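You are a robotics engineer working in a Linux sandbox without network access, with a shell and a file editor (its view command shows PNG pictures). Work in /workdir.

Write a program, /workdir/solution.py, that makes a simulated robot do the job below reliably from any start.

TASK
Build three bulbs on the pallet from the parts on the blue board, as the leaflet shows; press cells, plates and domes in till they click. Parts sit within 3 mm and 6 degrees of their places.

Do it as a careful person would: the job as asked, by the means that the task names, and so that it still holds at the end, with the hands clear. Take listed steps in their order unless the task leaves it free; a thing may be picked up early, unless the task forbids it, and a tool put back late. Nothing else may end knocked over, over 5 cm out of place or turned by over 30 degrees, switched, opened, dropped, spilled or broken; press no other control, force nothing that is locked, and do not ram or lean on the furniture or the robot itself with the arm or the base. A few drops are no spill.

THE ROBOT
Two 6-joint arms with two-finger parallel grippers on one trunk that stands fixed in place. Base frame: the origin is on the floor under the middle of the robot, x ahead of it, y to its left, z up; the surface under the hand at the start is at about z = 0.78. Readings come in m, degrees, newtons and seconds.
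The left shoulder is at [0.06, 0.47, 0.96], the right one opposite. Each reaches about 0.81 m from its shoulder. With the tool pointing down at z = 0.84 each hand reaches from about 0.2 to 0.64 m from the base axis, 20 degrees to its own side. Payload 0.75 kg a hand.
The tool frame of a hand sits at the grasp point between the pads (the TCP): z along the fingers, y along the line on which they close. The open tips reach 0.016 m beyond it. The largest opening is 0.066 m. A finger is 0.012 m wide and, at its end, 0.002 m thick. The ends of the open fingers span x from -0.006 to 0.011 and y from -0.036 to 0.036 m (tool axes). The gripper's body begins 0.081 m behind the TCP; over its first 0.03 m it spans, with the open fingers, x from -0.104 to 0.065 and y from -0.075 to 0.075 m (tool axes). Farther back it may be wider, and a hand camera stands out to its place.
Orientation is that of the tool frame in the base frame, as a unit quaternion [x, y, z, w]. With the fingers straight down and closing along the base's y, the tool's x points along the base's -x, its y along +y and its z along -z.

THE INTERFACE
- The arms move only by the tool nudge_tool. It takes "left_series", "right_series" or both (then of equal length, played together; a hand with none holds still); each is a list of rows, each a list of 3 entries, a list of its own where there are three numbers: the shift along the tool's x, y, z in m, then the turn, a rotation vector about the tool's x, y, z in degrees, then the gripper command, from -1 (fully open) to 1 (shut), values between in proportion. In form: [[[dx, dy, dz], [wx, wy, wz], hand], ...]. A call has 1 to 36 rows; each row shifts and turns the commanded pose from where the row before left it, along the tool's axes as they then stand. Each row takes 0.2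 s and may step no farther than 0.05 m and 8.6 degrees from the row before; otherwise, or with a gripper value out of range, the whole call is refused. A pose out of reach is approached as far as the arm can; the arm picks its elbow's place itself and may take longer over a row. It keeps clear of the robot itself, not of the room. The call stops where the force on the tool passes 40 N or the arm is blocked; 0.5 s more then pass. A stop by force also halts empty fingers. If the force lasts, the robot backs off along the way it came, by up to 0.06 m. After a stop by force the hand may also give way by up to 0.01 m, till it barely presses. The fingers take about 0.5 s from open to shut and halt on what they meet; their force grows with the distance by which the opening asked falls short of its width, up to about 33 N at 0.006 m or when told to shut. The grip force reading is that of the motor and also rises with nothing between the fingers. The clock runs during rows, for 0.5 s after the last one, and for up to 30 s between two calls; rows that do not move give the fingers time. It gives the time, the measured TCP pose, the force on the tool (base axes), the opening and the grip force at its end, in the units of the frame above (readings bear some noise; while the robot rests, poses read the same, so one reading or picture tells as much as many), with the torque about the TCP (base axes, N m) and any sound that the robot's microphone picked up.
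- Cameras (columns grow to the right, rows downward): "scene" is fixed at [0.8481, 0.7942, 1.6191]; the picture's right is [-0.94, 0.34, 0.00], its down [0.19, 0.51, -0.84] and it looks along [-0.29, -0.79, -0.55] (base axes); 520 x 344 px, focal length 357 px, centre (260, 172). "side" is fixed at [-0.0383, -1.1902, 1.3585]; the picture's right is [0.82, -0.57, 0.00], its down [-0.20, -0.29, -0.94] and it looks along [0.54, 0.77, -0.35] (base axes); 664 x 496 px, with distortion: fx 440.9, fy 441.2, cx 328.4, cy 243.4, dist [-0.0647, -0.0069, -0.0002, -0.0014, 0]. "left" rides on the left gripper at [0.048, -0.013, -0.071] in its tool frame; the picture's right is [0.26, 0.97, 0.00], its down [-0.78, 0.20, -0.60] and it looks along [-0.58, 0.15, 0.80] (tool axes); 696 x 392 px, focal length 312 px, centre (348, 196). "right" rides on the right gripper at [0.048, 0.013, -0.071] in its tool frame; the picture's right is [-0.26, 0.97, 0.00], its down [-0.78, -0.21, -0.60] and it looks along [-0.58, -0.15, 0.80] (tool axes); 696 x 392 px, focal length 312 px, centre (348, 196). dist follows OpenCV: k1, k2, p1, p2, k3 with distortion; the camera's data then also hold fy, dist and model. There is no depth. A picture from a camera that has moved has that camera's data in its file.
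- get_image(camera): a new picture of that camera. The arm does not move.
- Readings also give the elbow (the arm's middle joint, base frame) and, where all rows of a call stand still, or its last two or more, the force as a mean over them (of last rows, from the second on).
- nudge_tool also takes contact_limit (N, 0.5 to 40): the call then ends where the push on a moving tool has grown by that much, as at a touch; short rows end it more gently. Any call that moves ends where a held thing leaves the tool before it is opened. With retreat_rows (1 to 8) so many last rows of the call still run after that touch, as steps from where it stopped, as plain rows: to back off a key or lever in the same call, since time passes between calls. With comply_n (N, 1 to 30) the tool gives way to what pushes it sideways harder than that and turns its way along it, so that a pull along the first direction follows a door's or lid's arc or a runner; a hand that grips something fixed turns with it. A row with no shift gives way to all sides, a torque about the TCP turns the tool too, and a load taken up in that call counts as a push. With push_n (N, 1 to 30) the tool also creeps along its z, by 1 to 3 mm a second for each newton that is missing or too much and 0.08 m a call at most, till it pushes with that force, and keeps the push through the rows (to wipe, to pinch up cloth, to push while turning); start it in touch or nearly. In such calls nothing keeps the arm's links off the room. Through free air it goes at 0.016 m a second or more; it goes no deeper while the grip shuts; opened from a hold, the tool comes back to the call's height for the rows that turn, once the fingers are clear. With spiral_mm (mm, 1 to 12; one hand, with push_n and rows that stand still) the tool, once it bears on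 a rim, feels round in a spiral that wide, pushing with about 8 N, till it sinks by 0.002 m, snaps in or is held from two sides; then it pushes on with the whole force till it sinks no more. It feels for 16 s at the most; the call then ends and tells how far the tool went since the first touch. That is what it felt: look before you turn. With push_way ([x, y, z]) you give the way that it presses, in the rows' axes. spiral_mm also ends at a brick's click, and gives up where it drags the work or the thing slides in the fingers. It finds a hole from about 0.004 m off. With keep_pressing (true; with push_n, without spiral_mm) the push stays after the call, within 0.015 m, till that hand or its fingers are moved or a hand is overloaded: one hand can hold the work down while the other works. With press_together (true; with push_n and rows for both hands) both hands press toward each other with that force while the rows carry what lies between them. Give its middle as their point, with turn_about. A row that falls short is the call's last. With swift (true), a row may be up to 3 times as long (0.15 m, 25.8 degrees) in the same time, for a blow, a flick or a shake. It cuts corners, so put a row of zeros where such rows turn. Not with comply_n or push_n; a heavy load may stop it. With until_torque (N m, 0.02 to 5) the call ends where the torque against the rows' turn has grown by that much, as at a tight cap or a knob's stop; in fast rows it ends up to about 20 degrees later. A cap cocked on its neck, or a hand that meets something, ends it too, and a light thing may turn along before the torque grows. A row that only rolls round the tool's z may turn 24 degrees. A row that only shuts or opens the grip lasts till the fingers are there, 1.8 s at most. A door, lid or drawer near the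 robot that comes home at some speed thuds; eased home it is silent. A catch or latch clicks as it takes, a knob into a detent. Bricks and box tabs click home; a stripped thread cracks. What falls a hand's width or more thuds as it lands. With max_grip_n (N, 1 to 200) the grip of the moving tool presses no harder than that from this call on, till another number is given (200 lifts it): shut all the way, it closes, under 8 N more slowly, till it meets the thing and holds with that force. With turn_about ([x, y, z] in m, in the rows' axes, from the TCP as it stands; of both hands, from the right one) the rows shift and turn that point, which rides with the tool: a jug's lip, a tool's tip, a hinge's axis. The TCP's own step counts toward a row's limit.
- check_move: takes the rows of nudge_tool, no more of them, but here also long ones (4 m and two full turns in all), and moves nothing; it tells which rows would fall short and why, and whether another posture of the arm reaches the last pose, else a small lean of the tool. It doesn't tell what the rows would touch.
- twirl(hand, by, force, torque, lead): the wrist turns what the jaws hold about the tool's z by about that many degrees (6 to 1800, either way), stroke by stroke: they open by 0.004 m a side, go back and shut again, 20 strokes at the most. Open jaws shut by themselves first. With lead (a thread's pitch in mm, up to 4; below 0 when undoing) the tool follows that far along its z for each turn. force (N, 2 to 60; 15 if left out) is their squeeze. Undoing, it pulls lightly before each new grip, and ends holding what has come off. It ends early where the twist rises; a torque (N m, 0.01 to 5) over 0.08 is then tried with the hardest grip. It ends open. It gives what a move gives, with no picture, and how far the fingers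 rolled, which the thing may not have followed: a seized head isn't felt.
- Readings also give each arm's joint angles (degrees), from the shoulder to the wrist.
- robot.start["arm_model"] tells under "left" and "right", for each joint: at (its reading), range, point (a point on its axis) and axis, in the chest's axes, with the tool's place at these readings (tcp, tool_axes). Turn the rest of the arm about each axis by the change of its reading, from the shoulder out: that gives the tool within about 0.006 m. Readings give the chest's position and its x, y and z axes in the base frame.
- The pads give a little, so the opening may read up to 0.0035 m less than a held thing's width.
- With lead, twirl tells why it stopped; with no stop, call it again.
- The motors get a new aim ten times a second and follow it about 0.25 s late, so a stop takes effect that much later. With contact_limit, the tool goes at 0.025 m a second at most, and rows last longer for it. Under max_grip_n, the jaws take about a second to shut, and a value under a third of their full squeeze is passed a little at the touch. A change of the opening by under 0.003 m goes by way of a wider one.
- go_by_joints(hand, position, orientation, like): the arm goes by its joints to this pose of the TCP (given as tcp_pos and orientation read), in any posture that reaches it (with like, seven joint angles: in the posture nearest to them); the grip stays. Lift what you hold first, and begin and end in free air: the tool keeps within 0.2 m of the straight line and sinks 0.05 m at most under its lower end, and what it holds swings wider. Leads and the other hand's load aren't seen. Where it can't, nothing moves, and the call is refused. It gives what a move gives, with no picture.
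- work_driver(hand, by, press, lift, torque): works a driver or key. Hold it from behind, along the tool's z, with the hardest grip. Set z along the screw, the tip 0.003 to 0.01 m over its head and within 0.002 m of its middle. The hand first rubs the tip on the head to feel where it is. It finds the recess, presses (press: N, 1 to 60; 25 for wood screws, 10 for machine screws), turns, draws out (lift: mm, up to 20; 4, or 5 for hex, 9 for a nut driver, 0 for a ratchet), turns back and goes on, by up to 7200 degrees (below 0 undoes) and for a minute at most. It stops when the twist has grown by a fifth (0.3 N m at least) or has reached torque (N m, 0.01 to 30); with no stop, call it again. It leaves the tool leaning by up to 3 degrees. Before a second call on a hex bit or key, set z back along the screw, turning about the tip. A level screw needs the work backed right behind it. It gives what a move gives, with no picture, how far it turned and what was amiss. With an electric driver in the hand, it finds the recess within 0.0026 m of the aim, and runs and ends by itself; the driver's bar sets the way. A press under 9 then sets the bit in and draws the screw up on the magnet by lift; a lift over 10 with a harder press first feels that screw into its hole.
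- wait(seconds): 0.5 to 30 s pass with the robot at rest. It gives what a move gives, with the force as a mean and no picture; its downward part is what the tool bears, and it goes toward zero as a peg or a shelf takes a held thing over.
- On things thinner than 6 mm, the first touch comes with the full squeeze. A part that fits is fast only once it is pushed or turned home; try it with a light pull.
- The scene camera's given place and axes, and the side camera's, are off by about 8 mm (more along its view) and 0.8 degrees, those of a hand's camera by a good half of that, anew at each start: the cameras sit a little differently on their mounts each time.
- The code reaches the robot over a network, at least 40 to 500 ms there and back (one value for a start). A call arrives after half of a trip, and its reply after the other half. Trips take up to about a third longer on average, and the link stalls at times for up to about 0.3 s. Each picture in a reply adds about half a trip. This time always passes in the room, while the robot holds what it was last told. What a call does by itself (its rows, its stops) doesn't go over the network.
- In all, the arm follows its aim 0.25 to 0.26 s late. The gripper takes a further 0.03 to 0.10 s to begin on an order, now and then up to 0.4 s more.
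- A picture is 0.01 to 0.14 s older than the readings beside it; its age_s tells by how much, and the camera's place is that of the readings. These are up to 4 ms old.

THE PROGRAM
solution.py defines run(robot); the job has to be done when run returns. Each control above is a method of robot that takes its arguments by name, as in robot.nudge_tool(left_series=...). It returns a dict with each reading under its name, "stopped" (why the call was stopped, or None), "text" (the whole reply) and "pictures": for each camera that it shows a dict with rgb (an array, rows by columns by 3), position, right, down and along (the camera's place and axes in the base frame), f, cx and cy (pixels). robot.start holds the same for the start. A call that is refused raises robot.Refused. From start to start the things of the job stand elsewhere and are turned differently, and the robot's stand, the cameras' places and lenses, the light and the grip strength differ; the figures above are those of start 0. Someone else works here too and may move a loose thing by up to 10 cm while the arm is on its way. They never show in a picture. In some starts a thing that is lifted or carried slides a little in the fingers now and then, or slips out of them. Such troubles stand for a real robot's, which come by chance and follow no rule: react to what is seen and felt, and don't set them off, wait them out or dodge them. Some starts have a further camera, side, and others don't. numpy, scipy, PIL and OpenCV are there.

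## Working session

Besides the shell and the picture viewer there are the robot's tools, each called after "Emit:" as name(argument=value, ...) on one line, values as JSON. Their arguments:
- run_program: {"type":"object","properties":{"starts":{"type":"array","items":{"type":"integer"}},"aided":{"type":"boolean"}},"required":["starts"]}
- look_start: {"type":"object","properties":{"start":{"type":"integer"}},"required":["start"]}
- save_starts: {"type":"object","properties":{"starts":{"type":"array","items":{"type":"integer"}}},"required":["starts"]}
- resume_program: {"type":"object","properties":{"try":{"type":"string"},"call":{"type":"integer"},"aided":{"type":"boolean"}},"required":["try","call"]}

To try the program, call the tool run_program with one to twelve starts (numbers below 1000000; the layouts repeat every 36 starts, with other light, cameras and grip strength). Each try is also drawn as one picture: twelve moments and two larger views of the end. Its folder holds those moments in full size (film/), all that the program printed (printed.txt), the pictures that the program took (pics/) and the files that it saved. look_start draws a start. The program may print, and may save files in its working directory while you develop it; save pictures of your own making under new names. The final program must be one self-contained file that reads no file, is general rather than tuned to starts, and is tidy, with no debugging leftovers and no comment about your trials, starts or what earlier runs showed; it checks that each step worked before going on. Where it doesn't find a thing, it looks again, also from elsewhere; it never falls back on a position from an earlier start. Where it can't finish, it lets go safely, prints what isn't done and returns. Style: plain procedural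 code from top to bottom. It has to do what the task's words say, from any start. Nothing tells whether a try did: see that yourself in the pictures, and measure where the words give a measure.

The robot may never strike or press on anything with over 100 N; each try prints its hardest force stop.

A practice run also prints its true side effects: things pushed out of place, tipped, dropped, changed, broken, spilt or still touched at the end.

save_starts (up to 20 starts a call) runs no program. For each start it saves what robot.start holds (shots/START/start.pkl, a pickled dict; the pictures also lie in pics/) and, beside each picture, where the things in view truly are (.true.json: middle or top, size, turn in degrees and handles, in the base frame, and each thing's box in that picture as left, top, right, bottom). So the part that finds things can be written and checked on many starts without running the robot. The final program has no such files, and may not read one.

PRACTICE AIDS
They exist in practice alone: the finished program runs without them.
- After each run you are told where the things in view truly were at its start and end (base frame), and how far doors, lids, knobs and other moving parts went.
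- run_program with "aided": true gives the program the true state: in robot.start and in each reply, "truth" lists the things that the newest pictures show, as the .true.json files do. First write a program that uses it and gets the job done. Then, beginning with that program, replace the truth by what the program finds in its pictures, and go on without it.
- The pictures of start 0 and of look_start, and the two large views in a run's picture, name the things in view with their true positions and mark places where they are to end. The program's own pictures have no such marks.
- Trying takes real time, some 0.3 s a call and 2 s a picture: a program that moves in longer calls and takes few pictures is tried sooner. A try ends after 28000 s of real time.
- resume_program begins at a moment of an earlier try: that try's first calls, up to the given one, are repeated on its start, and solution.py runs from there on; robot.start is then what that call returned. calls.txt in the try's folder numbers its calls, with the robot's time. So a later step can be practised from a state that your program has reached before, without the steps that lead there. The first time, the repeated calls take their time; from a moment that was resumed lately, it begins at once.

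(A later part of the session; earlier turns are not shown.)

```bash
cd /workdir && cat src/1_base.py src/2_cam.py
```

```text
"""Build three bulbs on the pallet: housings, then cells, then plates, then domes.

All places are in the board's frame: the origin lies on the floor under the middle of the blue
board, x points away from the robot, y along the board and z up. Poses are 4 x 4 matrices,
lengths are metres and angles are degrees.
"""
import cv2
import numpy as np
from scipy import ndimage
from scipy.optimize import linear_sum_assignment
from scipy.spatial.transform import Rotation

UP = np.array([0.0, 0.0, 1.0])
HANDS = ("left", "right")

# The board and what is fixed on it.
MAT_Z, BOARD_Z = 0.780, 0.788
BOARD_HALF = (0.12, 0.38)
PALLET_X, PALLET_HALF, PALLET_Z = 0.058, (0.038, 0.135), 0.7996
SOCKETS = [np.array([PALLET_X, y, 0.844]) for y in (0.095, 0.0, -0.095)]
SOCKET_RADII = (0.0258, 0.0212)
PEGS = [(0.062, 0.210), (0.062, 0.322), (-0.055, 0.285)]
CELL_RINGS = [(-0.07, 0.055), (-0.07, 0.115), (-0.07, 0.175)]
PLATE_PADS = [(-0.07, -0.035), (-0.07, -0.130), (-0.07, -0.225)]
DOME_PADS = [(0.062, -0.210), (0.062, -0.322), (-0.055, -0.328)]
HOLDERS = [(xy, radius, top) for places, radius, top in (
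    (PEGS, 0.0091, 0.8105), (CELL_RINGS, 0.014, 0.8057), (PLATE_PADS, 0.02, 0.797),
    (DOME_PADS, 0.033, 0.795)) for xy in places]

# The arm, and a finger in the tool's frame with y counted from half the opening.
UPPER_ARM, FOREARM, WRIST_TO_TCP = 0.3058, 0.2999, 0.1999
JOINT_STIFFNESS = np.array([43, 265, 227, 10, 37, 10.4])
FULL_OPENING = 0.066
FINGERTIP = np.array([0.0043, 0.0, 0.0155])
FINGER_EDGES = np.array([[(7.59, 0.05, 15.59), (-1.2, -0.14, 15.17)],
                         [(-1.18, 0.1, 13.5), (-17.01, 4.51, -30.0)],
                         [(18.33, 21.9, -30.0), (9.57, 3.02, 13.5)]]) / 1000
FINGER_WEDGE = np.array([(9.2, 0, 15.6), (9.2, 2.1, 15.6), (-0.6, 0, 15.2), (-0.6, 2.1, 15.2),
                         (22.4, 6.6, -50), (22.4, 30.6, -50), (-24.3, 6.6, -50),
                         (-24.3, 30, -50)]) / 1000
FINGER_ROOT = np.array([(x, y, z) for x, z in ((19, -36), (27, -45), (29, -52), (26, -59), (0, -59))
                        for y in (6, 31)]) / 1000


# ---------------------------------------------------------------- geometry

def unit(v):
    v = np.asarray(v, float)
    return v / (length(v)[..., None] + 1e-12)


def cross(a, b):
    return a.take((1, 2, 0), -1) * b.take((2, 0, 1), -1) - a.take((2, 0, 1), -1) * b.take((1, 2, 0), -1)


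def length(v):
    return np.sqrt((v * v).sum(-1))


def turn(vector):
    """The rotation matrix of a rotation vector."""
    return cv2.Rodrigues(np.radians(np.asarray(vector, float)))[0]


def turn_vector(rotation):
    return Rotation.from_matrix(rotation).as_rotvec(degrees=True)


def angle_between(a, b):
    return np.degrees(np.arctan2(length(cross(a, b)), (a * b).sum(-1)))


def angle_about(a, b, axis):
    return np.degrees(np.arctan2((cross(a, b) * axis).sum(-1), (a * b).sum(-1)))


def turn_onto(a, b):
    """The least rotation that takes direction a to direction b."""
    return turn(unit(cross(a, b)) * angle_between(a, b))


def pose(place=(0, 0, 0), rotation=None):
    result = np.eye(4)
    result[:3, 3] = place
    if rotation is not None:
        result[:3, :3] = rotation
    return result


def inverse(frame):
    return pose(-frame[:3, :3].T @ frame[:3, 3], frame[:3, :3].T)


def apply(frame, points):
    return np.asarray(points) @ frame[:3, :3].T + frame[:3, 3]


def shifted(frame, by):
    return pose(by) @ frame


def nudged(frame, step):
    """The pose after a step of six numbers: a shift and a turn about its own origin."""
    return pose(frame[:3, 3] + step[:3], turn(step[3:6]) @ frame[:3, :3])


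def step_between(a, b):
    return np.r_[b[:3, 3] - a[:3, 3], turn_vector(b[:3, :3] @ a[:3, :3].T)]


def turned_about(point, vector):
    rotation = turn(vector)
    return pose(point - rotation @ point, rotation)


def pointing(yaw, lean=0.0, roll=0.0):
    """Tool axes: the camera faces towards yaw, and the fingers lean that way from straight down."""
    return turn([0, 0, yaw]) @ turn([0, -lean, 0]) @ turn([roll, 0, 0]) @ np.diag([-1.0, 1.0, -1.0])


def spokes(count):
    angles = np.arange(count) * 2 * np.pi / count
    return np.stack([np.cos(angles), np.sin(angles), 0 * angles], -1)


def circle(centre, radius, count):
    return np.asarray(centre) + radius * spokes(count)


# ---------------------------------------------------------------- the arms

# What the motors' readings miss: six joint offsets, the shoulder's place and tilt, and the
# tool's place and turn. These are the sizes to be expected of them.
ERROR_SIZES = np.array([3, 1, 1, 2.5, 2.5, 2.5] + [0.04, 0.04, 0.003, 0.4, 0.4]
                       + [0.002] * 3 + [0.4] * 3)


def read_pose(reply, hand):
    return pose(reply[hand + "_tcp_pos"], Rotation.from_quat(reply[hand + "_orientation"]).as_matrix())


def linkage(arm, read):
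    """The joints' axes and a point on each, for tool poses as the motors read them."""
    shoulder, along = arm["shoulder"], read[..., :3, 2]
    wrist = read[..., :3, 3] - WRIST_TO_TCP * along
    span = wrist - shoulder
    reach, out = length(span)[..., None], unit(span * [1, 1, 0])
    side = cross(UP, out)
    cosine = (UPPER_ARM ** 2 + reach ** 2 - FOREARM ** 2) / (2 * UPPER_ARM * reach)
    rise = np.arcsin(span[..., 2:] / reach) + np.arccos(np.minimum(cosine, 1.0))
    elbow = shoulder + UPPER_ARM * (np.cos(rise) * out + np.sin(rise) * UP)
    fore = unit(wrist - elbow)
    return [UP, side, side, fore, unit(cross(fore, along)), along], [shoulder, shoulder, elbow] + [wrist] * 3


def true_pose(arm, read, errors=None):
    """Where the tool truly is, in the board's frame, when the motors read this pose."""
    errors = arm["errors"] if errors is None else errors
    result = arm["base"] @ pose(errors[6:9]) @ turned_about(arm["shoulder"], [*errors[9:11], 0])
    for axis, point, offset in zip(*linkage(arm, read), errors):
        result = result @ turned_about(point, axis * offset)
    return result @ read @ pose(errors[11:14], turn(errors[14:17]))


def pose_to_read(arm, target):
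    """The reading at which the tool is truly at the target."""
    read = inverse(arm["base"]) @ target
    for _ in range(4):
        read = read @ inverse(true_pose(arm, read)) @ target
    return read


def wrist_state(arm, read):
    """The wrist's place from the shoulder, and its twist, bend and roll."""
    (_, side, _, fore, bend, along), points = linkage(arm, read)
    angles = angle_about(side, bend, fore), angle_between(fore, along), angle_about(bend, read[..., :3, 1], along)
    return np.concatenate([points[3] - points[0], np.stack(angles, -1)], -1)


def tool_axes(arm, state):
    """The tool's axes, as the motors read them, in a state of the wrist."""
    (_, side, _, fore, _, _), _ = linkage(arm, pose(arm["shoulder"] + state[:3] + WRIST_TO_TCP * UP))
    bend = turn(fore * state[3]) @ side
    along = turn(bend * state[4]) @ fore
    across = turn(along * state[5]) @ bend
    return np.c_[cross(across, along), across, along]


def posture(arm, tools):
    """The distance from shoulder to wrist and the wrist's three angles, at poses of the tool."""
    state = wrist_state(arm, inverse(arm["base"] @ pose(arm["errors"][6:9])) @ tools)
    return length(state[..., :3]), state[..., 3], state[..., 4], state[..., 5]


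def reachable(arm, tools, stretch=0.588):
    reach, twist, bend, roll = posture(arm, tools)
    return (0.16 < reach) & (reach < stretch) & (abs(twist) < 120) & (12 < bend) & (bend < 121) & (abs(roll) < 165)


def within_reach(arm, read, stretch):
    """A reading itself, or else the same drawn in towards the shoulder."""
    span = read[:3, 3] - WRIST_TO_TCP * read[:3, 2] - arm["shoulder"]
    most = np.sqrt(stretch ** 2 - span[2] ** 2)
    return shifted(read, unit(span * [1, 1, 0]) * min(most - np.hypot(*span[:2]), 0))


def outward(arm, place):
    """The direction, as a yaw, in which the arm reaches out to a place."""
    way = np.asarray(place)[:2] - apply(arm["base"], arm["shoulder"])[:2]
    return float(np.degrees(np.arctan2(way[1], way[0])))


def tool_pose(job, hand):
    return true_pose(job[hand], read_pose(job["reply"], hand))


def opening(job, hand):
    return job["reply"][hand + "_opening"]


def grip_for(width):
    return float(np.clip(1 - 2 * width / FULL_OPENING, -1, 1))


def jacobian(arm, read):
    """The tool's shift and turn for a degree of each joint."""
    return np.array([np.r_[np.radians(cross(axis, read[:3, 3] - point)), axis]
                     for axis, point in zip(*linkage(arm, read))]).T


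def jacobian_at(arm, read, point):
    """The same for a point of the tool."""
    matrix = jacobian(arm, read)
    return matrix + np.r_[np.cross(np.radians(matrix[3:].T), read[:3, :3] @ point).T, np.zeros((3, 6))]


def play(arm, read):
    """How far each joint's command may go to either side before friction lets the joint follow."""
    reach = np.linalg.norm((read[:3, 3] - WRIST_TO_TCP * read[:3, 2] - arm["shoulder"])[:2])
    return np.array([0.3, 1.5 * reach, 0.33, 0.0, 0.0, 0.1])


def joint_step(arm, start, end):
    matrix = jacobian(arm, start) * np.array([200] * 3 + [1] * 3)[:, None]
    wanted = step_between(start, end) * np.array([200] * 3 + [1] * 3)
    return np.linalg.solve(matrix.T @ matrix + 1e-4 * np.eye(6), matrix.T @ wanted)


def command_for(arm, read):
    """The command that holds the tool at a reading: it leads by what weight and friction hold back."""
    return within_reach(arm, nudged(read, jacobian(arm, read) @ (arm["bias"] + arm["slack"])), 0.603)


def listen(job, reply):
    """Keep count of the clicks: a snap is a part going home, a pop is one coming loose again."""
    heard = str(reply.get("heard"))
    job["clicks"] += heard.count("snap") - heard.count("pop")
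    return reply


def send(job, hand, rows, **options):
    """Play rows on one hand, and keep track of the pose that it is commanded to. After a stop or
    a row out of reach that pose is no longer the sum of the rows, and is reckoned from the reading."""
    arm = job[hand]
    reply = job["reply"] = listen(job, job["robot"].nudge_tool(**{hand + "_series": rows}, **options))
    for shift, vector, _ in rows:
        arm["aim"] = arm["aim"] @ pose(shift, turn(vector))
    arm["grip"] = rows[-1][2]
    if reply["stopped"] or "out of reach" in reply["text"]:
        arm["aim"] = command_for(arm, read_pose(reply, hand))
    return reply


def row_between(start, end, grip):
    step = step_between(start, end)
    return [(start[:3, :3].T @ step[:3]).tolist(), (start[:3, :3].T @ step[3:]).tolist(), grip]


def line(start, end, pace):
    """Poses along a straight line, the start left out."""
    step = step_between(start, end)
    count = int(max(np.linalg.norm(step[:3]) / pace, np.linalg.norm(step[3:]) / min(7.5, 400 * pace))) + 1
    return [nudged(start, step * (k + 1) / count) for k in range(count)]


def still_rows(count, grip):
    return [[[0, 0, 0], [0, 0, 0], grip] for _ in range(count)]


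def rows_along(arm, read, path):
    """Rows that take the tool through these readings."""
    rows, aim = [], arm["aim"]
    for place in path:
        limit = play(arm, place)
        arm["slack"] = np.clip(arm["slack"] + [4, 6, 2, 0, 0, 2] * joint_step(arm, read, place), -limit, limit)
        for command in line(aim, command_for(arm, place), 0.048):
            rows.append(row_between(aim, command, arm["grip"]))
            aim = command
        read = place
    return rows


def follow(job, hand, path, free=True):
    """Play a path of readings. False if the arm was stopped. In free air, learn how far the command
    has to lead; what is more than weight can explain is an error in the reckoning of that command."""
    arm = job[hand]
    rows = rows_along(arm, read_pose(job["reply"], hand), path) + still_rows(1, arm["grip"])
    for k in range(0, len(rows), 36):
        if send(job, hand, rows[k:k + 36])["stopped"]:
            return False
    if free:
        read = read_pose(job["reply"], hand)
        lead = joint_step(arm, read, arm["aim"]) - arm["slack"]
        arm["bias"] = np.clip(lead, -2.5, 2.5)
        arm["aim"] = nudged(arm["aim"], jacobian(arm, read) @ (arm["bias"] - lead))
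    return True


def move(job, hand, *targets, pace):
    """Go through the poses in straight lines. False if the arm was stopped on the way."""
    path = [read_pose(job["reply"], hand)]
    for target in targets:
        path += line(path[-1], pose_to_read(job[hand], target), pace)
    return follow(job, hand, path[1:])


def miss_at(job, hand, target, point):
    """What a point of the tool still lacks to its place at the target, and what the tool lacks in turn."""
    tool = tool_pose(job, hand)
    return np.r_[apply(target, point) - apply(tool, point), step_between(tool, target)[3:]]


def advance(job, hand, target, point, way, distance, free=True):
    """Go some distance along a way, and meanwhile bring a point of the tool onto the way's line
    through its place at the target. The wrist, which runs freely, does most of that."""
    arm = job[hand]
    read = read_pose(job["reply"], hand)
    to_read = read[:3, :3] @ tool_pose(job, hand)[:3, :3].T
    miss = miss_at(job, hand, target, point)
    aside = miss[:3] - way * (way @ miss[:3])
    gain = 0.9 if np.linalg.norm(aside) > 0.005 else 0.65
    weights = 1 / np.array([0.0001] * 3 + [0.4] * 3)
    joints = np.linalg.lstsq(np.r_[jacobian_at(arm, read, point) * weights[:, None], np.diag(play(arm, read) / 0.07)],
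                             np.r_[gain * np.r_[to_read @ aside, to_read @ miss[3:]] * weights, np.zeros(6)],
                             rcond=None)[0]
    end = shifted(nudged(read, jacobian(arm, read) @ joints), to_read @ way * distance)
    return follow(job, hand, line(read, end, max(0.004, abs(distance) / 6)), free)


def settle(job, hand, target, point, way, within, tries, free=True):
    """Bring a point of the tool to its place along a way: within so much aside, and so much along. It
    comes near only once it is in line. False if the arm is stopped, held up or not yet near the place."""
    arm, lag = job[hand], 0.0
    bias, miss = arm["bias"], miss_at(job, hand, target, point)
    for _ in range(tries):
        along = way @ miss[:3]
        aside, there = length(miss[:3] - along * way), abs(along) < within[1]
        if there and aside < within[0] and length(miss[3:]) < 1.8:
            break
        distance = 0.0 if there else max(np.clip(0.8 * along, -0.012, 0.012), along - 0.018)
        distance = min(distance, max(along - 6 * (aside - 0.002), 0))
        went = advance(job, hand, target, point, way, distance, free)
        miss = miss_at(job, hand, target, point)
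        lag = max(lag + min(distance, 0.012) - (along - way @ miss[:3]), 0)
        if not went or lag > 0.008:
            arm["bias"] = bias
            return False
        bias = arm["bias"] if lag < 0.003 else bias
    return length(miss[:3]) < 0.006


def bear_down(job, hand, target, point, force):
    """Press a point of the tool straight down, over its place at the target, with about this force.
< truncated lines 374-376 >
...d(target, -UP * miss_at(job, hand, target, point)[2]))
    torques = np.degrees(jacobian_at(arm, read, point)[:3].T @ (-force * UP))
    return follow(job, hand, [nudged(level, jacobian(arm, read) @ np.degrees(torques / JOINT_STIFFNESS))] * 2, False)


def set_grip(job, hand, grip, **options):
    return send(job, hand, still_rows(3, grip), **options)
# ---------------------------------------------------------------- pictures and edges

NO_EVIDENCE = np.zeros(0), np.zeros(0, bool), np.zeros((0, 6))


def picture_pose(picture):
    u, _, v = np.linalg.svd(np.array([picture["right"], picture["down"], picture["along"]]).T)
    return pose(picture["position"], u @ v)


def make_view(picture, frame):
    return {"rgb": picture["rgb"], "frame": frame, "f": picture["f"],
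            "centre": np.array([picture["cx"], picture["cy"]]) - 0.5}


def project(view, points, frame=None):
    frame = view["frame"] if frame is None else frame
    local = (np.asarray(points) - frame[:3, 3]) @ frame[:3, :3]
    pixels = local[..., :2] / np.maximum(local[..., 2:], 1e-3) * view["f"] + view["centre"]
    return np.clip(pixels, -9000, 9000)


def sample(image, pixels):
    """Values of an image at an array of pixels; zero outside it."""
    flat = np.ascontiguousarray(pixels, np.float32).reshape(-1, 2)
    width = 4096 if len(flat) > 4096 else max(len(flat), 1)
    grid = np.resize(flat, (max(-(-len(flat) // width), 1), width, 2))
    values = cv2.remap(image, grid, None, cv2.INTER_LINEAR).reshape((-1,) + image.shape[2:])
    return values[:len(flat)].reshape(pixels.shape[:-1] + image.shape[2:])


def smooth(view, sigma=0.7):
    return cv2.GaussianBlur(view["rgb"].astype(np.float32), (0, 0), sigma)


def fill_hull(mask, pixels, value=1):
    cv2.fillConvexPoly(mask, cv2.convexHull(np.round(pixels).astype(np.int32)), value)


def free_of_fingers(view, mount, width):
    """The mask of the pixels that the fingers leave free."""
    hidden = np.zeros(view["rgb"].shape[:2], np.uint8)
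    for side in (-1, 1):
        for shape in (FINGER_WEDGE, FINGER_ROOT):
            fill_hull(hidden, project(view, (shape + [0, width / 2, 0]) * [1, side, 1], mount))
    hidden[[0, -1]] = hidden[:, [0, -1]] = 1
    return 1 - cv2.dilate(hidden, np.ones((5, 5), np.uint8))


def image_normals(view, points, tangents, outwards, frame=None):
    """Pixels of points on an edge, and there the edge's normal towards its outer side."""
    pixels = project(view, points, frame)
    along = unit(project(view, points + 1e-4 * tangents, frame) - pixels)
    normals = np.stack([-along[:, 1], along[:, 0]], -1)
    facing = ((project(view, points + 1e-4 * outwards, frame) - pixels) * normals).sum(1)
    return pixels, normals * np.where(facing < 0, -1, 1)[:, None]


def seek_edges(image, free, pixels, normals, reach, least, channel=None):
    """Along each normal, the steepest fall of the image within reach: its pixel, and if it counts."""
    offsets = np.arange(-reach - 1.5, reach + 1.51, 0.5)
    line = pixels[:, None] + offsets[None, :, None] * normals[:, None]
    index = np.arange(len(pixels))
    profile = sample(image, line)
    if channel is not None:
        profile = profile[index, :, channel]
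    fall = profile[:, :-4] - profile[:, 4:]
    seen = sample(free, line) > 0
    fall = fall * (seen[:, :-4] & seen[:, 4:])
    best = np.argmax(fall[:, 1:-1], 1) + 1
    before, peak, after = fall[index, best - 1], fall[index, best], fall[index, best + 1]
    found = (peak > least) & (peak >= before) & (peak >= after) & (np.minimum(before, after) > 0)
    offset = offsets[best + 2] + 0.25 * (before - after) / np.minimum(before - 2 * peak + after, -1e-6)
    return pixels + normals * np.where(found, offset, 0)[:, None], found


def slopes(function, sizes):
    """A function's value at zero and its Jacobian there."""
    value = function(np.zeros(len(sizes)))
    steps = np.diag(np.asarray(sizes) * 1e-3)
    return value, np.array([(function(step) - value) / step.sum() for step in steps]).T


def trust(misses, reach):
    return 1 / (1 + (4 * misses / reach) ** 2) ** 2


def random_search(score, sizes, rounds):
    """The best of ever narrower clouds of guesses."""
    random = np.random.default_rng(0)
    best = np.zeros(len(sizes))
    top = score(best)
    for scale, count in rounds:
        for guess in best + random.normal(size=(count, len(sizes))) * sizes * scale:
            value = score(guess)
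            if value > top:
                best, top = guess, value
    return best


# ---------------------------------------------------------------- finding the board

def blueness(view):
    rgb = smooth(view, 1.2)
    return (rgb[..., 2] - rgb[..., 0]) / (rgb[..., 2] + rgb[..., 0] + 20)


def on_board(points, margin=0.0):
    return (abs(points[..., 0]) < BOARD_HALF[0] + margin) & (abs(points[..., 1]) < BOARD_HALF[1] + margin)


def find_board(views):
    """The board's rough pose in the robot's frame: where a blue oblong of its size stands out best."""
    cell = 0.005
    xs, ys = np.arange(-0.1, 1.0, cell), np.arange(-1.0, 1.0, cell)
    grid = np.stack([*np.meshgrid(xs, ys, indexing="ij"), np.full((len(xs), len(ys)), BOARD_Z)], -1)
    votes, seen = np.zeros(grid.shape[:2], np.float32), np.zeros(grid.shape[:2], np.float32)
    for view in views:
        pixels = project(view, grid)
        free = view.get("free", np.ones(view["rgb"].shape[:2], np.uint8))
        votes += sample(((blueness(view) > 0.15) * free).astype(np.float32), pixels)
        seen += sample(free, pixels)
    blue = np.minimum(1.5 * votes / np.maximum(seen, 1), 1)
    span = np.arange(-92, 93) * cell
    patch = np.stack([*np.meshgrid(span, span, indexing="ij"), np.zeros((len(span),) * 2)], -1)
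    best = (-1.0, None)
    for yaw in sorted(np.arange(-20, 21, 2.0), key=abs):
        local = patch @ turn([0, 0, yaw])
        inside = on_board(local) & ~(abs(local[..., :2] - [PALLET_X, 0]) < PALLET_HALF).all(-1)
        around = on_board(local, 0.05) & ~on_board(local)
        kernel = (inside / inside.sum() - around / around.sum()).astype(np.float32)
        match = cv2.filter2D(blue, -1, kernel, borderType=cv2.BORDER_CONSTANT)
        i, j = np.unravel_index(np.argmax(match), match.shape)
        if match[i, j] > best[0] + 0.005:
            best = (match[i, j], pose([xs[i], ys[j], 0], turn([0, 0, yaw])))
    return best[1]


# ---------------------------------------------------------------- calibration

def finger_edges(view, mount, width):
    points, tangents, outwards = [], [], []
    for side in (-1, 1):
        mirror = np.array([1, side, 1])
        for (start, end), count, out in zip(FINGER_EDGES, (10, 30, 30), ([0, 0, 1], [-1, 0, 0], [1, 1, 1])):
            points.append((np.linspace(start, end, count + 4)[2:-2] + [0, width / 2, 0]) * mirror)
            tangents.append(np.tile((end - start) * mirror, (count, 1)))
            outwards.append(np.tile(out * mirror, (count, 1)))
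    points = np.vstack(points)
    return (points,) + image_normals(view, points, unit(np.vstack(tangents)), np.vstack(outwards), mount)


def calibrate_mount(arm, views):
    """Find how the camera sits on the hand, from the outlines of the fingers."""
    sizes = np.array([0.004] * 3 + [0.4] * 3)
    bright = [smooth(view).max(2) for view in views]
    backdrop = np.max([b for b, view in zip(bright, views) if view["width"] > FULL_OPENING - 0.001], 0)
    backdrop = cv2.GaussianBlur(np.clip(backdrop, 50, 130), (0, 0), 2)
    points, _, normals = finger_edges(views[0], arm["read_mount"], FULL_OPENING)

    def contrast(shift):
        pixels = project(views[0], points, shifted(arm["read_mount"], shift))
        return (sample(backdrop, pixels + 3 * normals) - sample(backdrop, pixels - 3 * normals)).sum()

    error = np.r_[random_search(contrast, sizes[:3], ((1.2, 2500), (0.4, 400), (0.15, 200))), 0, 0, 0]
    whole = np.ones(backdrop.shape, np.uint8)
    for reach in (8, 6, 4, 3, 2, 2):
        mount = nudged(arm["read_mount"], error)
        normal, pull = np.diag(1 / sizes ** 2), -error / sizes ** 2
        for view, image in zip(views, bright):
            spots, pixels, ways = finger_edges(view, mount, view["width"])
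            edges, found = seek_edges(-image, whole, pixels, ways, reach, 20)
            misses, jacobian = slopes(
                lambda step: ((project(view, spots, nudged(mount, step)) - edges) * ways).sum(1), sizes)
            weights = found * trust(misses, reach)
            normal += jacobian.T @ (weights[:, None] * jacobian)
            pull -= jacobian.T @ (weights * misses)
        error = error + np.linalg.solve(normal, pull)
    arm["mount"] = nudged(arm["read_mount"], error)


def oblong_edge(centre, half, channel):
    """Landmarks round an oblong: rows of a point, its outward direction and the channel that shows it."""
    rows = []
    for out in spokes(4).round():
        side = cross(UP, out) * [*half, 0] * 0.95
        shares = np.linspace(-1, 1, int(np.linalg.norm(side) / 0.0035))
        rows += [np.r_[centre + out * [*half, 0] + share * side, out, channel] for share in shares]
    return rows


def round_edge(centre, radius, sense):
    return [np.r_[centre + radius * out, sense * out, 1] for out in spokes(int(8 + 800 * radius))]


BOARD_MARKS = np.vstack([oblong_edge(BOARD_Z * UP, BOARD_HALF, 0)]
                        + [round_edge((*xy, top), radius, 1) for xy, radius, top in HOLDERS])
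PALLET_MARKS = np.vstack([oblong_edge((PALLET_X, 0, PALLET_Z), PALLET_HALF, 1)]
                         + [round_edge(socket, radius, sense) for socket in SOCKETS
                            for radius, sense in zip(SOCKET_RADII, (1, -1))])


def pallet_marks(pallet):
    return np.c_[apply(pallet, PALLET_MARKS[:, :3]), PALLET_MARKS[:, 3:6] @ pallet[:3, :3].T, PALLET_MARKS[:, 6]]


def camera_pose(arm, view, errors=None):
    return true_pose(arm, view["read"], errors) @ arm["mount"]


def camera_slopes(arm, view):
    """How the camera's pose changes with the arm's errors."""
    frame = camera_pose(arm, view)
    return slopes(lambda step: step_between(frame, camera_pose(arm, view, arm["errors"] + step)), ERROR_SIZES)[1]


def landmark_image(view, rough):
    """Channel 0 falls outwards at the board's edge, and channel 1 at a fixture's rim."""
    rgb = smooth(view)
    if not rough:
        return np.dstack([rgb[..., 2] - rgb[..., 0], rgb[..., 0]])
    blue = blueness(view) > 0.12
    dark = ~blue & (rgb.max(2) < 120)
    return np.dstack([cv2.GaussianBlur(10.0 * blue - 10.0 * dark, (0, 0), 0.6), 0 * blue]).astype(np.float32)


def landmark_misses(view, marks, reach):
    """For each landmark in a picture: by how many pixels it misses an edge, whether there is one,
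    and how the miss grows as the camera shifts and turns."""
    frame, clear = view["frame"], view.get("clear", view["free"])
    pixels, normals = image_normals(view, marks[:, :3], np.cross(UP, marks[:, 3:6]), marks[:, 3:6])
    seen = (sample(clear, pixels) > 0) & ((marks[:, :3] - frame[:3, 3]) @ frame[:3, 2] > 0.03)
    if not seen.any():
        return NO_EVIDENCE
    marks, pixels, normals = marks[seen], pixels[seen], normals[seen]
    image = landmark_image(view, rough=reach > 10)
    edges, found = seek_edges(image, clear, pixels, normals, reach, 12, marks[:, 6].astype(int))
    misses, jacobian = slopes(
        lambda step: ((project(view, marks[:, :3], nudged(frame, step)) - edges) * normals).sum(1), [0.01] * 3 + [1] * 3)
    return misses, found, jacobian


def landmark_evidence(arm, view, marks, reach):
    """What one picture's landmarks say about the arm's errors, as normal equations."""
    view["frame"] = camera_pose(arm, view)
    misses, found, jacobian = landmark_misses(view, marks, reach)
    weights = found * trust(misses, reach) / max(1.0, reach / 6) ** 2
    normal = jacobian.T @ (weights[:, None] * jacobian)
    damping = np.linalg.inv(np.eye(6) + normal @ np.diag([0.0002 ** 2] * 3 + [0.04 ** 2] * 3))
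    chain = camera_slopes(arm, view)
    information = chain.T @ damping @ normal @ chain
    pull = information @ arm["errors"] - chain.T @ damping @ jacobian.T @ (weights * misses)
    return information, pull, int((found & (abs(misses) < 0.8)).sum()), len(misses)


def learn_errors(arm, views, marks, reaches):
    """Fold the landmarks of these pictures into the arm's errors. Gives how many fit, of how many."""
    known = arm["information"] @ arm["errors"]
    for reach in reaches:
        information, pull, fitting, seen = [sum(column) for column in
                                            zip(*[landmark_evidence(arm, view, marks, reach) for view in views])]
        arm["errors"] = np.linalg.solve(arm["information"] + information, known + pull)
    arm["information"] = arm["information"] + information
    for view in views:
        view["frame"] = camera_pose(arm, view)
    return fitting, seen


def allow_drift(arm, shift, yaw):
    """Allow for the board having shifted and turned by about so much."""
    doubt = np.zeros(len(ERROR_SIZES))
    doubt[[0, 6, 7]] = yaw, shift, shift
    arm["information"] = np.linalg.inv(np.linalg.inv(arm["information"]) + np.diag(doubt ** 2))


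def snapshot(job, hand):
    arm = job[hand]
    picture = listen(job, job["robot"].get_image(camera=hand))["pictures"][hand]
    view = make_view(picture, None)
    view.update(hand=hand, width=opening(job, hand), tool=tool_pose(job, hand),
                read=picture_pose(picture) @ inverse(arm["read_mount"]))
    view.update(frame=camera_pose(arm, view), free=free_of_fingers(view, arm["mount"], view["width"]))
    return view


def calibrate(arm, views):
    """Learn the camera's mount and the arm's errors from scratch. True if the landmarks fit."""
    calibrate_mount(arm, views)
    for view in views:
        view["free"] = free_of_fingers(view, arm["mount"], view["width"])
    random = np.random.default_rng(0)
    marks = np.r_[BOARD_MARKS, PALLET_MARKS]
    for attempt in range(12):
        arm.update(information=np.diag(1 / ERROR_SIZES ** 2),
                   errors=0.6 * min(attempt, 1) * random.normal(size=len(ERROR_SIZES)) * ERROR_SIZES)
        fitting, seen = learn_errors(arm, views, marks, (110, 80, 60, 40, 25, 15, 8, 6, 4, 3, 2, 2))
        if fitting > 0.5 * seen:
            return True
    return False


def new_arm(start, hand):
    read, lens = read_pose(start, hand), make_view(start["pictures"][hand], picture_pose(start["pictures"][hand]))
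    mount = inverse(read) @ lens["frame"]
    lens["free"] = free_of_fingers(lens, mount, start[hand + "_opening"])
    return {"shoulder": np.array(start["chest position"]) + start["arm_model"][hand]["point"][1],
            "base": np.eye(4), "errors": np.zeros(len(ERROR_SIZES)), "read_mount": mount, "mount": mount,
            "aim": pose(read[:3, 3], pointing(0)), "slack": np.zeros(6), "bias": np.zeros(6), "grip": -1.0,
            "lens": lens, "held": None}
```

```bash
cd /workdir && cat src/3_parts.py
```

```text
# ---------------------------------------------------------------- the parts' shapes

KINDS = ("housing", "cell", "plate", "dome")

# Each part is a turned body: its (radius, height) from the foot up, in mm.
PROFILES = {
    "housing": [(11.8, 0), (11.9, 8.3), (15.4, 8.5), (16.9, 20), (18.3, 27), (19.7, 33), (21.5, 39.5), (23.7, 46),
                (26.4, 52.5), (29.45, 59), (31.95, 64.5), (33.05, 67.5), (33.45, 71.9)],
    "cell": [(8.8, 1.1), (9.1, 1.7), (9.1, 20.6), (11, 20.7), (11, 24.7), (9.1, 24.8), (9.1, 64.7), (8.3, 65.5)],
    "plate": [(29.85, 0.4), (29.85, 1.4), (5.3, 1.6), (5.3, 15)],
    "dome": [(30, 0), (30, 3.4), (32.9, 3.5), (33.1, 8.2), (32.4, 14.1), (30.4, 20), (27.4, 25.9), (23.3, 30.8),
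             (18.2, 34.8), (12.6, 38), (6.4, 39.9), (1, 40.6)]}
# Further edges on them: radius, height, the way in which the part's colour fades, the way they face.
MARKS = {
    "housing": [(33.45, 71.9, 1, 0, 0, 1), (31.45, 71.9, -1, 0, 0, 1), (10, 0, -1, 0, 0, -1)],
    "cell": [(11, 20.7, 0, 1, 1, 0), (9.1, 24.8, 1, -1, 1, 0), (9.2, 52.2, 0, 1, 1, 0), (9.2, 58.6, 0, -1, 1, 0)],
    "plate": [(5.3, 1.6, -1, 1, 1, 0)],
    "dome": []}
# The heights at which a part's outline has another colour than the part.
OFF_COLOUR = {"housing": [], "cell": [(19.5, 26), (51.5, 59.3)], "plate": [(1.55, 16)], "dome": []}
COLOUR = {"housing": "white", "cell": "blue", "plate": "white", "dome": "white"}
DOME_CENTRE = 0.008 * UP
# The inside of a housing: heights, and the radii there.
BORE = ((0.011, 0.042, 0.058, 0.0649, 0.065), (0.0125, 0.02, 0.026, 0.026, 0.031))
CONTRAST = {"white": 0.27, "blue": 0.6}
# The share of a part's outline that lies on edges in good pictures.
USUAL_SUPPORT = {"housing": 0.78, "cell": 0.62, "plate": 0.88, "dome": 0.86}


def build_shape(kind):
    corners = np.array([(0, PROFILES[kind][0][1])] + PROFILES[kind] + [(0, PROFILES[kind][-1][1])], float) / 1000
    runs = np.diff(corners, axis=0)
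    normals = unit(runs[:, ::-1] * [1, -1])
    sides = [np.r_[start + share * run, normal] for start, run, normal in zip(corners, runs, normals)
             for count in [int(run[1] / 0.0025)] for share in (np.arange(count) + 0.5) / max(count, 1)]
    return {"corners": corners[1:-1], "normals": normals, "sides": np.array(sides), "height": corners[-1, 1],
            "radius": corners[:, 0].max(), "middle": UP * corners[-1, 1] / 2,
            "discs": np.r_[corners[1:-1], np.array(sides)[:, :2]],
            "marks": np.array(MARKS[kind], float).reshape(-1, 6) * [0.001, 0.001, 1, 1, 1, 1]}


SHAPES = {kind: build_shape(kind) for kind in KINDS}


def revolved(pairs, ways):
    """Points or directions from their (outward, upward) parts and level outward ways."""
    return pairs[..., :1] * ways + pairs[..., 1:2] * UP


def outline(kind, eye):
    """The edges of a part as seen from a point in its own frame: points on them, and there
    the normals of the planes through edge and eye, on the side where the part's colour fades."""
    shape = SHAPES[kind]
    ways = spokes(60 if shape["radius"] > 0.02 else 28)
    rings = revolved(shape["corners"][:, None], ways)
    below, above = [revolved(normals[:, None], ways) for normals in (shape["normals"][:-1], shape["normals"][1:])]
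    lower, upper = [((eye - rings) * faces).sum(-1, keepdims=True) for faces in (below, above)]
    turning = (lower * upper < 0)[..., 0]
    sides = shape["sides"]
    cosines = (sides[:, 0] - sides[:, 3] / sides[:, 2] * (eye[2] - sides[:, 1])) / (np.hypot(*eye[:2]) + 1e-9)
    sides, swing = sides[abs(cosines) < 1], np.arccos(cosines[abs(cosines) < 1])
    angles = np.arctan2(eye[1], eye[0]) + np.r_[swing, -swing]
    sides, grazed = np.r_[sides, sides], np.stack([np.cos(angles), np.sin(angles), 0 * angles], -1)
    points = np.r_[rings[turning], revolved(sides[:, :2], grazed)]
    planes = np.r_[(abs(upper) * below + abs(lower) * above)[turning], revolved(sides[:, 2:], grazed)]
    keep = ~covered(shape, points, eye, behind=True)
    for low, high in OFF_COLOUR[kind]:
        keep &= (points[:, 2] < low / 1000) | (points[:, 2] > high / 1000)
    marks, fading, facing = [revolved(shape["marks"][:, None, k:k + 2], ways).reshape(-1, 3) for k in (0, 2, 4)]
    across = unit(np.cross(eye - marks, np.cross(UP, marks)))
    across *= np.sign((across * fading).sum(1, keepdims=True))
    shown = ((unit(eye - marks) * facing).sum(1) > 0.15) & ~covered(shape, marks, eye, behind=False)
    return np.r_[points[keep], marks[shown]], np.r_[unit(planes[keep]), across[shown]]


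def covered(shape, points, eye, behind):
    """Which lines of sight pass through the body before these points, or also behind them."""
    rays = eye - points
    shares = (shape["discs"][:, 1] - points[:, 2:]) / np.where(abs(rays[:, 2:]) < 1e-6, 1e-6, rays[:, 2:])
    radii = np.hypot(points[:, :1] + shares * rays[:, :1], points[:, 1:2] + shares * rays[:, 1:2])
    return ((radii < shape["discs"][:, 0] - 0.0003) & (behind | (shares > 1e-3)) & (shares < 1)).any(1)


def surface(kind, count=16):
    """Points all over a part, in its own frame."""
    return revolved(SHAPES[kind]["discs"][:, None], spokes(count)).reshape(-1, 3)


def gap_to_part(part, points):
    """About how far points are from a part; below zero inside it."""
    local = apply(inverse(part["pose"]), points)
    out, up = np.hypot(local[..., 0], local[..., 1]), local[..., 2]
    radii, heights = SHAPES[part["kind"]]["corners"].T
    beside = out - np.interp(up, heights, radii)
    gap = np.maximum(beside, np.maximum(-up, up - heights[-1]))
    if part["kind"] in ("plate", "dome"):
        over = up - np.interp(out, radii[:0:-1], heights[:0:-1])
        gap = np.where(over > 0, np.minimum(gap, np.maximum(over, beside + radii.min() - radii.max())), gap)
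    if part["kind"] == "housing":
        gap = np.maximum(gap, np.minimum(np.interp(up, *BORE) - out, up - BORE[0][0]))
    return gap


def middle(part):
    return apply(part["pose"], SHAPES[part["kind"]]["middle"])


def tilt(frame):
    return angle_between(frame[:3, 2], UP)


# ---------------------------------------------------------------- fitting parts to pictures

def board_colour(views):
    """The colour of the board in one camera: the measure for its other colours."""
    xs, ys = np.meshgrid(np.linspace(-0.11, 0.11, 30), np.linspace(-0.37, 0.37, 90))
    grid = np.stack([xs, ys, np.full_like(xs, BOARD_Z)], -1)
    colours = [sample(view["rgb"], project(view, grid))[sample(view["free"], project(view, grid)) > 0]
               for view in views]
    return np.median(np.vstack(colours), axis=0)


def add_colours(view, board):
    """Keep how white and how cell-blue a picture is, measured by the board's colour, and the masks
    of what is white, of what is green and of what has one of a cell's colours."""
    red, green, blue = np.moveaxis((smooth(view) / board).astype(np.float32), 2, 0)
    view.update(white=0.25 * red + 0.16 * blue, blue=blue - red)
    is_green = green > 1.2 * np.maximum(red, blue)
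    view["masks"] = {"white": (view["white"] > 0.42) & (blue < 0.72 * red), "green": is_green,
                     "blue": ((red < 0.6 * blue) | is_green) & (np.maximum(green, blue) > 0.3)}


def seen_outline(kind, place, view):
    """A part's outline in a picture: points, their planes' normals, pixels, and normals in the picture."""
    points, planes = outline(kind, apply(inverse(place), view["frame"][:3, 3]))
    points, planes = apply(place, points), planes @ place[:3, :3].T
    return points, planes, project(view, points), unit(planes @ view["frame"][:3, :2])


def edge_evidence(kind, place, pivot, view, reach):
    """For each point of a part's outline in a picture: by how many pixels it misses an edge,
    whether there is one, and how the miss grows as the part shifts and turns about the pivot."""
    frame, free = view["frame"], view["free"]
    points, planes, pixels, normals = seen_outline(kind, place, view)
    depths = (points - frame[:3, 3]) @ frame[:3, 2]
    seen = (sample(free, pixels + 2 * normals) * sample(free, pixels - 2 * normals) > 0) & (depths > 0.03)
    if not seen.any():
        return NO_EVIDENCE
    points, planes, pixels, normals = points[seen], planes[seen], pixels[seen], normals[seen]
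    edges, found = seek_edges(view[COLOUR[kind]], free, pixels, normals, reach, 0.15 * CONTRAST[COLOUR[kind]])
    gains = view["f"] / depths[seen] / np.linalg.norm(planes @ frame[:3, :2], axis=1)
    return (((pixels - edges) * normals).sum(1), found,
            gains[:, None] * np.c_[planes, np.radians(np.cross(points - apply(place, pivot), planes))])


def fit_part(kind, guess, views, reaches, sizes=(0.01, 0.01, 0.01, 15, 15, 15), pivot=None):
    """Move a part from a guess, which is good to about these sizes, onto the edges in the pictures.
    Gives the part, with the number of outline points in view and the share that lie on edges."""
    pivot = SHAPES[kind]["middle"] if pivot is None else pivot
    start = guess @ pose(pivot)
    current, stiffness = start, 1 / np.array(sizes, float) ** 2
    for reach in reaches:
        place = current @ pose(-pivot)
        evidence = [NO_EVIDENCE] + [edge_evidence(kind, place, pivot, view, reach) for view in views]
        misses, found, jacobian = map(np.concatenate, zip(*evidence))
        weights = found * trust(misses, 1.5 * reach) / max(1.0, reach / 3) ** 2
        normal = np.diag(stiffness) + jacobian.T @ (weights[:, None] * jacobian)
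        pull = stiffness * step_between(current, start) - jacobian.T @ (weights * misses)
        current = nudged(current, np.linalg.solve(normal, pull))
    allowed = np.maximum(1.2, 0.0006 * np.linalg.norm(jacobian[:, :3], axis=1))
    return {"kind": kind, "pose": current @ pose(-pivot), "seen": len(misses),
            "support": float((found * np.exp(-(misses / allowed) ** 2)).sum() / max(len(misses), 1))}


def views_of(views, place, radius=0.03):
    """The pictures that show some of the surroundings of a place, those that show most first."""
    ring = circle(place, radius, 12)
    shown = [sample(view["free"], project(view, ring)).mean() / np.linalg.norm(view["frame"][:3, 3] - place)
             for view in views]
    return [views[k] for k in np.argsort(shown)[::-1] if shown[k] > 0.5]


# ---------------------------------------------------------------- finding parts

WORK_AREA = ((-0.16, 0.29), (-0.55, 0.56))

# How parts show from above: kind, the heights and the two radii of a ring that has the part's colour
# from all sides, and the ways to lie there as (tilt, height of the middle, number of directions).
SIGNS = [("housing", (0.852, 0.86), (0.026, 0.033), [(0, 0.821, 1)]),
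         ("cell", (0.792, 0.805, 0.825), (0.0, 0.009), [(0, 0.8123, 1), (0, 0.8203, 1), (45, 0.81, 20), (90, 0.793, 20)]),
         ("plate", (0.783, 0.791, 0.799), (0.012, 0.03), [(0, 0.801, 1)]),
         ("dome", (0.79, 0.802, 0.815), (0.0, 0.033), [(0, 0.808, 1), (180, 0.806, 1)]),
         ("housing", (0.797, 0.81), (0.0, 0.024), [(75, 0.806, 20), (180, 0.821, 1)])]


def colour_share(views, masks, points):
    """For each point, the share of the pictures that show it in which it lies on the mask."""
    votes, seen = 0.0, 0.0
    for view, mask in zip(views, masks):
        pixels = project(view, points)
        free = sample(view["free"], pixels)
        votes, seen = votes + sample(mask.view(np.uint8), pixels) * free, seen + free
    return votes / (seen + 0.1)


def likely_spots(views, masks, heights, radii):
    """The middles of rings that lie on the masks from all sides, with little of them around."""
    cell = 0.003
    grid = np.stack(np.meshgrid(*[np.arange(*span, cell) for span in WORK_AREA], heights, indexing="ij"), -1)
    votes = (colour_share(views, masks, grid) ** 2).astype(np.float32)
    distance = cell * np.hypot(*np.mgrid[-16:17, -16:17])
    ring, around = (distance >= radii[0]) & (distance <= radii[1]), abs(distance - radii[1] - 0.007) < 0.005
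    strength = cv2.filter2D(votes, -1, ring / ring.sum() - around / around.sum(), borderType=cv2.BORDER_CONSTANT)
    level, strength = strength.argmax(2), strength.max(2)
    peaks = np.argwhere((strength == ndimage.maximum_filter(strength, 7)) & (strength > 0.15))
    return [grid[i, j, level[i, j]] for i, j in sorted(peaks, key=lambda peak: -strength[tuple(peak)])]


def flipped(frame, about):
    return frame @ turned_about(about, [180, 0, 0])


def merit(part):
    """How sure it is that a fitted part is there: about 1 for a real one."""
    likely = 0.8 if tilt(part["pose"]) > 120 else 1.0
    return likely * part["support"] / USUAL_SUPPORT[part["kind"]] * part["seen"] / (part["seen"] + 10)


def is_resting(part):
    return MAT_Z - 0.007 < apply(part["pose"], surface(part["kind"]))[:, 2].min() < PALLET_Z + 0.012


def shows_capacitor(part, views):
    points = apply(part["pose"], np.vstack([circle(UP * height, 0.0045, 8) for height in (0.004, 0.008, 0.012)]))
    return colour_share(views, [view["white"] < 0.5 for view in views], points).mean() > 0.3


def slid_into_place(kind, guess, views, span):
    """The guess slid to where the part's colour fades most across its outline, and how much it does."""
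    steps = np.arange(-span, span + 0.001, 0.0025)
    shifts = np.stack(np.meshgrid(steps, steps, [0.0]), -1).reshape(-1, 3)
    centre = apply(guess, SHAPES[kind]["middle"])
    fading, count = 0.0, 10.0
    for view in views:
        pixels, normals = [column[::3] for column in seen_outline(kind, guess, view)[2:]]
        pixels = pixels + (project(view, centre + shifts) - project(view, centre))[:, None]
        inner, outer = pixels - 2.5 * normals, pixels + 2.5 * normals
        free = sample(view["free"], inner) * sample(view["free"], outer)
        fall = sample(view[COLOUR[kind]], inner) - sample(view[COLOUR[kind]], outer)
        fading = fading + (np.clip(fall / CONTRAST[COLOUR[kind]], -0.3, 1) * free).sum(1)
        count = count + free.sum(1)
    return (fading / count).max(), shifted(guess, shifts[np.argmax(fading / count)])


def face_circuit_board(part, views):
    """Spin a cell's frame so that its x points to the green circuit board on its side."""
    masks = [view["masks"]["green"] for view in views]
    board = np.array([(0.0105, y, z) for y in (-0.006, 0, 0.006) for z in (0.032, 0.04, 0.046, 0.06, 0.065, 0.07)])
    frames = [part["pose"] @ pose(rotation=turn([0, 0, spin])) for spin in range(0, 360, 10)]
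    green = colour_share(views, masks, np.array([apply(frame, board) for frame in frames])).mean(1)
    part.update(pose=frames[np.argmax(ndimage.uniform_filter1d(green, 5, mode="wrap"))], sided=True)


def level_on_pad(part):
    """A dome's rim is hard to tell from the pad under it; squarely on its pad, it is level."""
    centre = apply(part["pose"], DOME_CENTRE)
    if part["kind"] == "dome" and tilt(part["pose"]) < 30 and np.hypot(*(DOME_PADS - centre[:2]).T).min() < 0.012:
        part["pose"] = pose(centre - DOME_CENTRE)
    return part


def best_fit(kind, spot, ways, views):
    """The best fit of a part that stands or lies in one of these ways near a spot."""
    guesses = []
    for lean, height, count in ways:
        frames = [pose([*spot[:2], height], turn([0, 0, yaw]) @ turn([0, lean, 0])) @ pose(-SHAPES[kind]["middle"])
                  for yaw in np.arange(count) * 360 / count]
        slid = [slid_into_place(kind, frame, views[:5], 0.03 if count > 1 else 0.01) for frame in frames]
        guesses += [guess for _, guess in sorted(slid, key=lambda pair: pair[0])[-2:]]
    parts = [fit_part(kind, guess, views, reaches) for guess in guesses for reaches in ((9, 7, 5, 3, 2, 2), (4, 3, 2, 2))]
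    part = max(parts, key=lambda part: merit(part) * is_resting(part))
    if kind == "plate" and not shows_capacitor(part, views):
        part["pose"] = flipped(part["pose"], 0.0009 * UP)
    if kind == "cell":
        face_circuit_board(part, views)
    return level_on_pad(dict(part, views=views))


def overlap(one, other):
    """Whether two parts would be in the same place."""
    reach = sum(0.006 if part["kind"] == "cell" else 0.02 for part in (one, other))
    ends = [apply(part["pose"], np.linspace(0.3, 1.7, 5)[:, None] * SHAPES[part["kind"]]["middle"])[:, :2]
            for part in (one, other)]
    return np.linalg.norm(ends[0][:, None] - ends[1], axis=2).min() < reach


def is_vacant(job, spot, parts):
    """Whether neither a fixed thing nor one of these parts stands over a spot."""
    return gaps(dict(job, parts=[]), np.array([[*spot[:2], 0.815]]))[0] > 0 and all(
        np.linalg.norm((spot - middle(part))[:2]) > SHAPES[part["kind"]]["radius"] for part in parts)


def find_parts(job, views, wanted, known):
    """The parts that the pictures seem to show beside the known ones, the surest first.
    The search for a kind ends once the wanted number of them is sure."""
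    found = []
    for kind, heights, radii, ways in SIGNS:
        masks, tries = [view["masks"][COLOUR[kind]] for view in views], 0
        for spot in likely_spots(views, masks, heights, radii) if wanted[kind] else []:
            sure = apart([part for part in found if merit(part) > 0.85], known)
            if tries == 10 or sum(part["kind"] == kind for part in sure) >= wanted[kind]:
                break
            near = views_of(views, spot)[:8]
            if near and is_vacant(job, spot, sure + known):
                part, tries = best_fit(kind, spot, ways, near), tries + 1
                coloured = colour_share(views, masks, apply(part["pose"], surface(kind))).mean()
                if merit(part) > 0.4 and is_resting(part) and coloured > 0.3:
                    found.append(part)
    return apart(found, known)


def apart(parts, known):
    """Those of the parts that have their place to themselves, or are the surest there."""
    kept = []
    for part in sorted(parts, key=merit, reverse=True):
        if not any(overlap(part, other) for other in kept + known):
            kept.append(part)
    return kept


# ---------------------------------------------------------------- the leaflet

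LEAFLET_HALF, LEAFLET_LEAN = 0.21, 27.0


def leaflet_pose(x, y, yaw):
    """The pose of the middle of the leaflet's foot; z runs up its face and x into it."""
    return pose([x, y, MAT_Z], turn([0, 0, yaw]) @ turn([0, LEAFLET_LEAN, 0]))


def gap_to_box(points, low, high):
    beyond = [np.maximum(low[k] - points[..., k], points[..., k] - high[k]) for k in range(3)]
    return np.maximum(np.maximum(beyond[0], beyond[1]), beyond[2])


def gap_to_leaflet(leaflet, points):
    return gap_to_box(apply(inverse(leaflet), points), (0, -LEAFLET_HALF, -0.1), (0.2, LEAFLET_HALF, 0.3))


def contrast_across(views, points, outwards):
    """How much whiter the pictures are on the inner side of these points than on the outer."""
    total = 0.0
    for view in views:
        inner, outer = [project(view, points + sense * 0.002 * outwards) for sense in (-1, 1)]
        fall = np.clip(sample(view["white"], inner) - sample(view["white"], outer), -0.1, 0.3)
        total = total + (fall * sample(view["free"], inner) * sample(view["free"], outer)).sum(-1)
    return total


def find_leaflet(views):
    along, up = np.linspace(-LEAFLET_HALF, LEAFLET_HALF, 40), np.linspace(0, 0.2, 20)
    points = np.array([(0, y, 0) for y in along] + [(0, side * LEAFLET_HALF, z) for side in (-1, 1) for z in up])
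    outwards = np.array([(-0.7, 0, -0.7)] * 40 + [(0, -1, 0)] * 20 + [(0, 1, 0)] * 20)
    best = np.array([0.16, 0.0, 0.0])
    for reach, count in (((0.05, 0, 8), (41, 1, 21)), ((0, 0.15, 0), (1, 101, 1)), ((0.003, 0.004, 0.5), (7, 7, 5))):
        guesses = best + np.stack(np.meshgrid(*map(np.linspace, -np.array(reach), reach, count)), -1).reshape(-1, 3)
        frames = [leaflet_pose(*guess) for guess in guesses]
        scores = contrast_across(views, np.array([apply(frame, points) for frame in frames]),
                                 np.array([outwards @ frame[:3, :3].T for frame in frames]))
        best = guesses[np.argmax(scores)]
    return leaflet_pose(*best)
```

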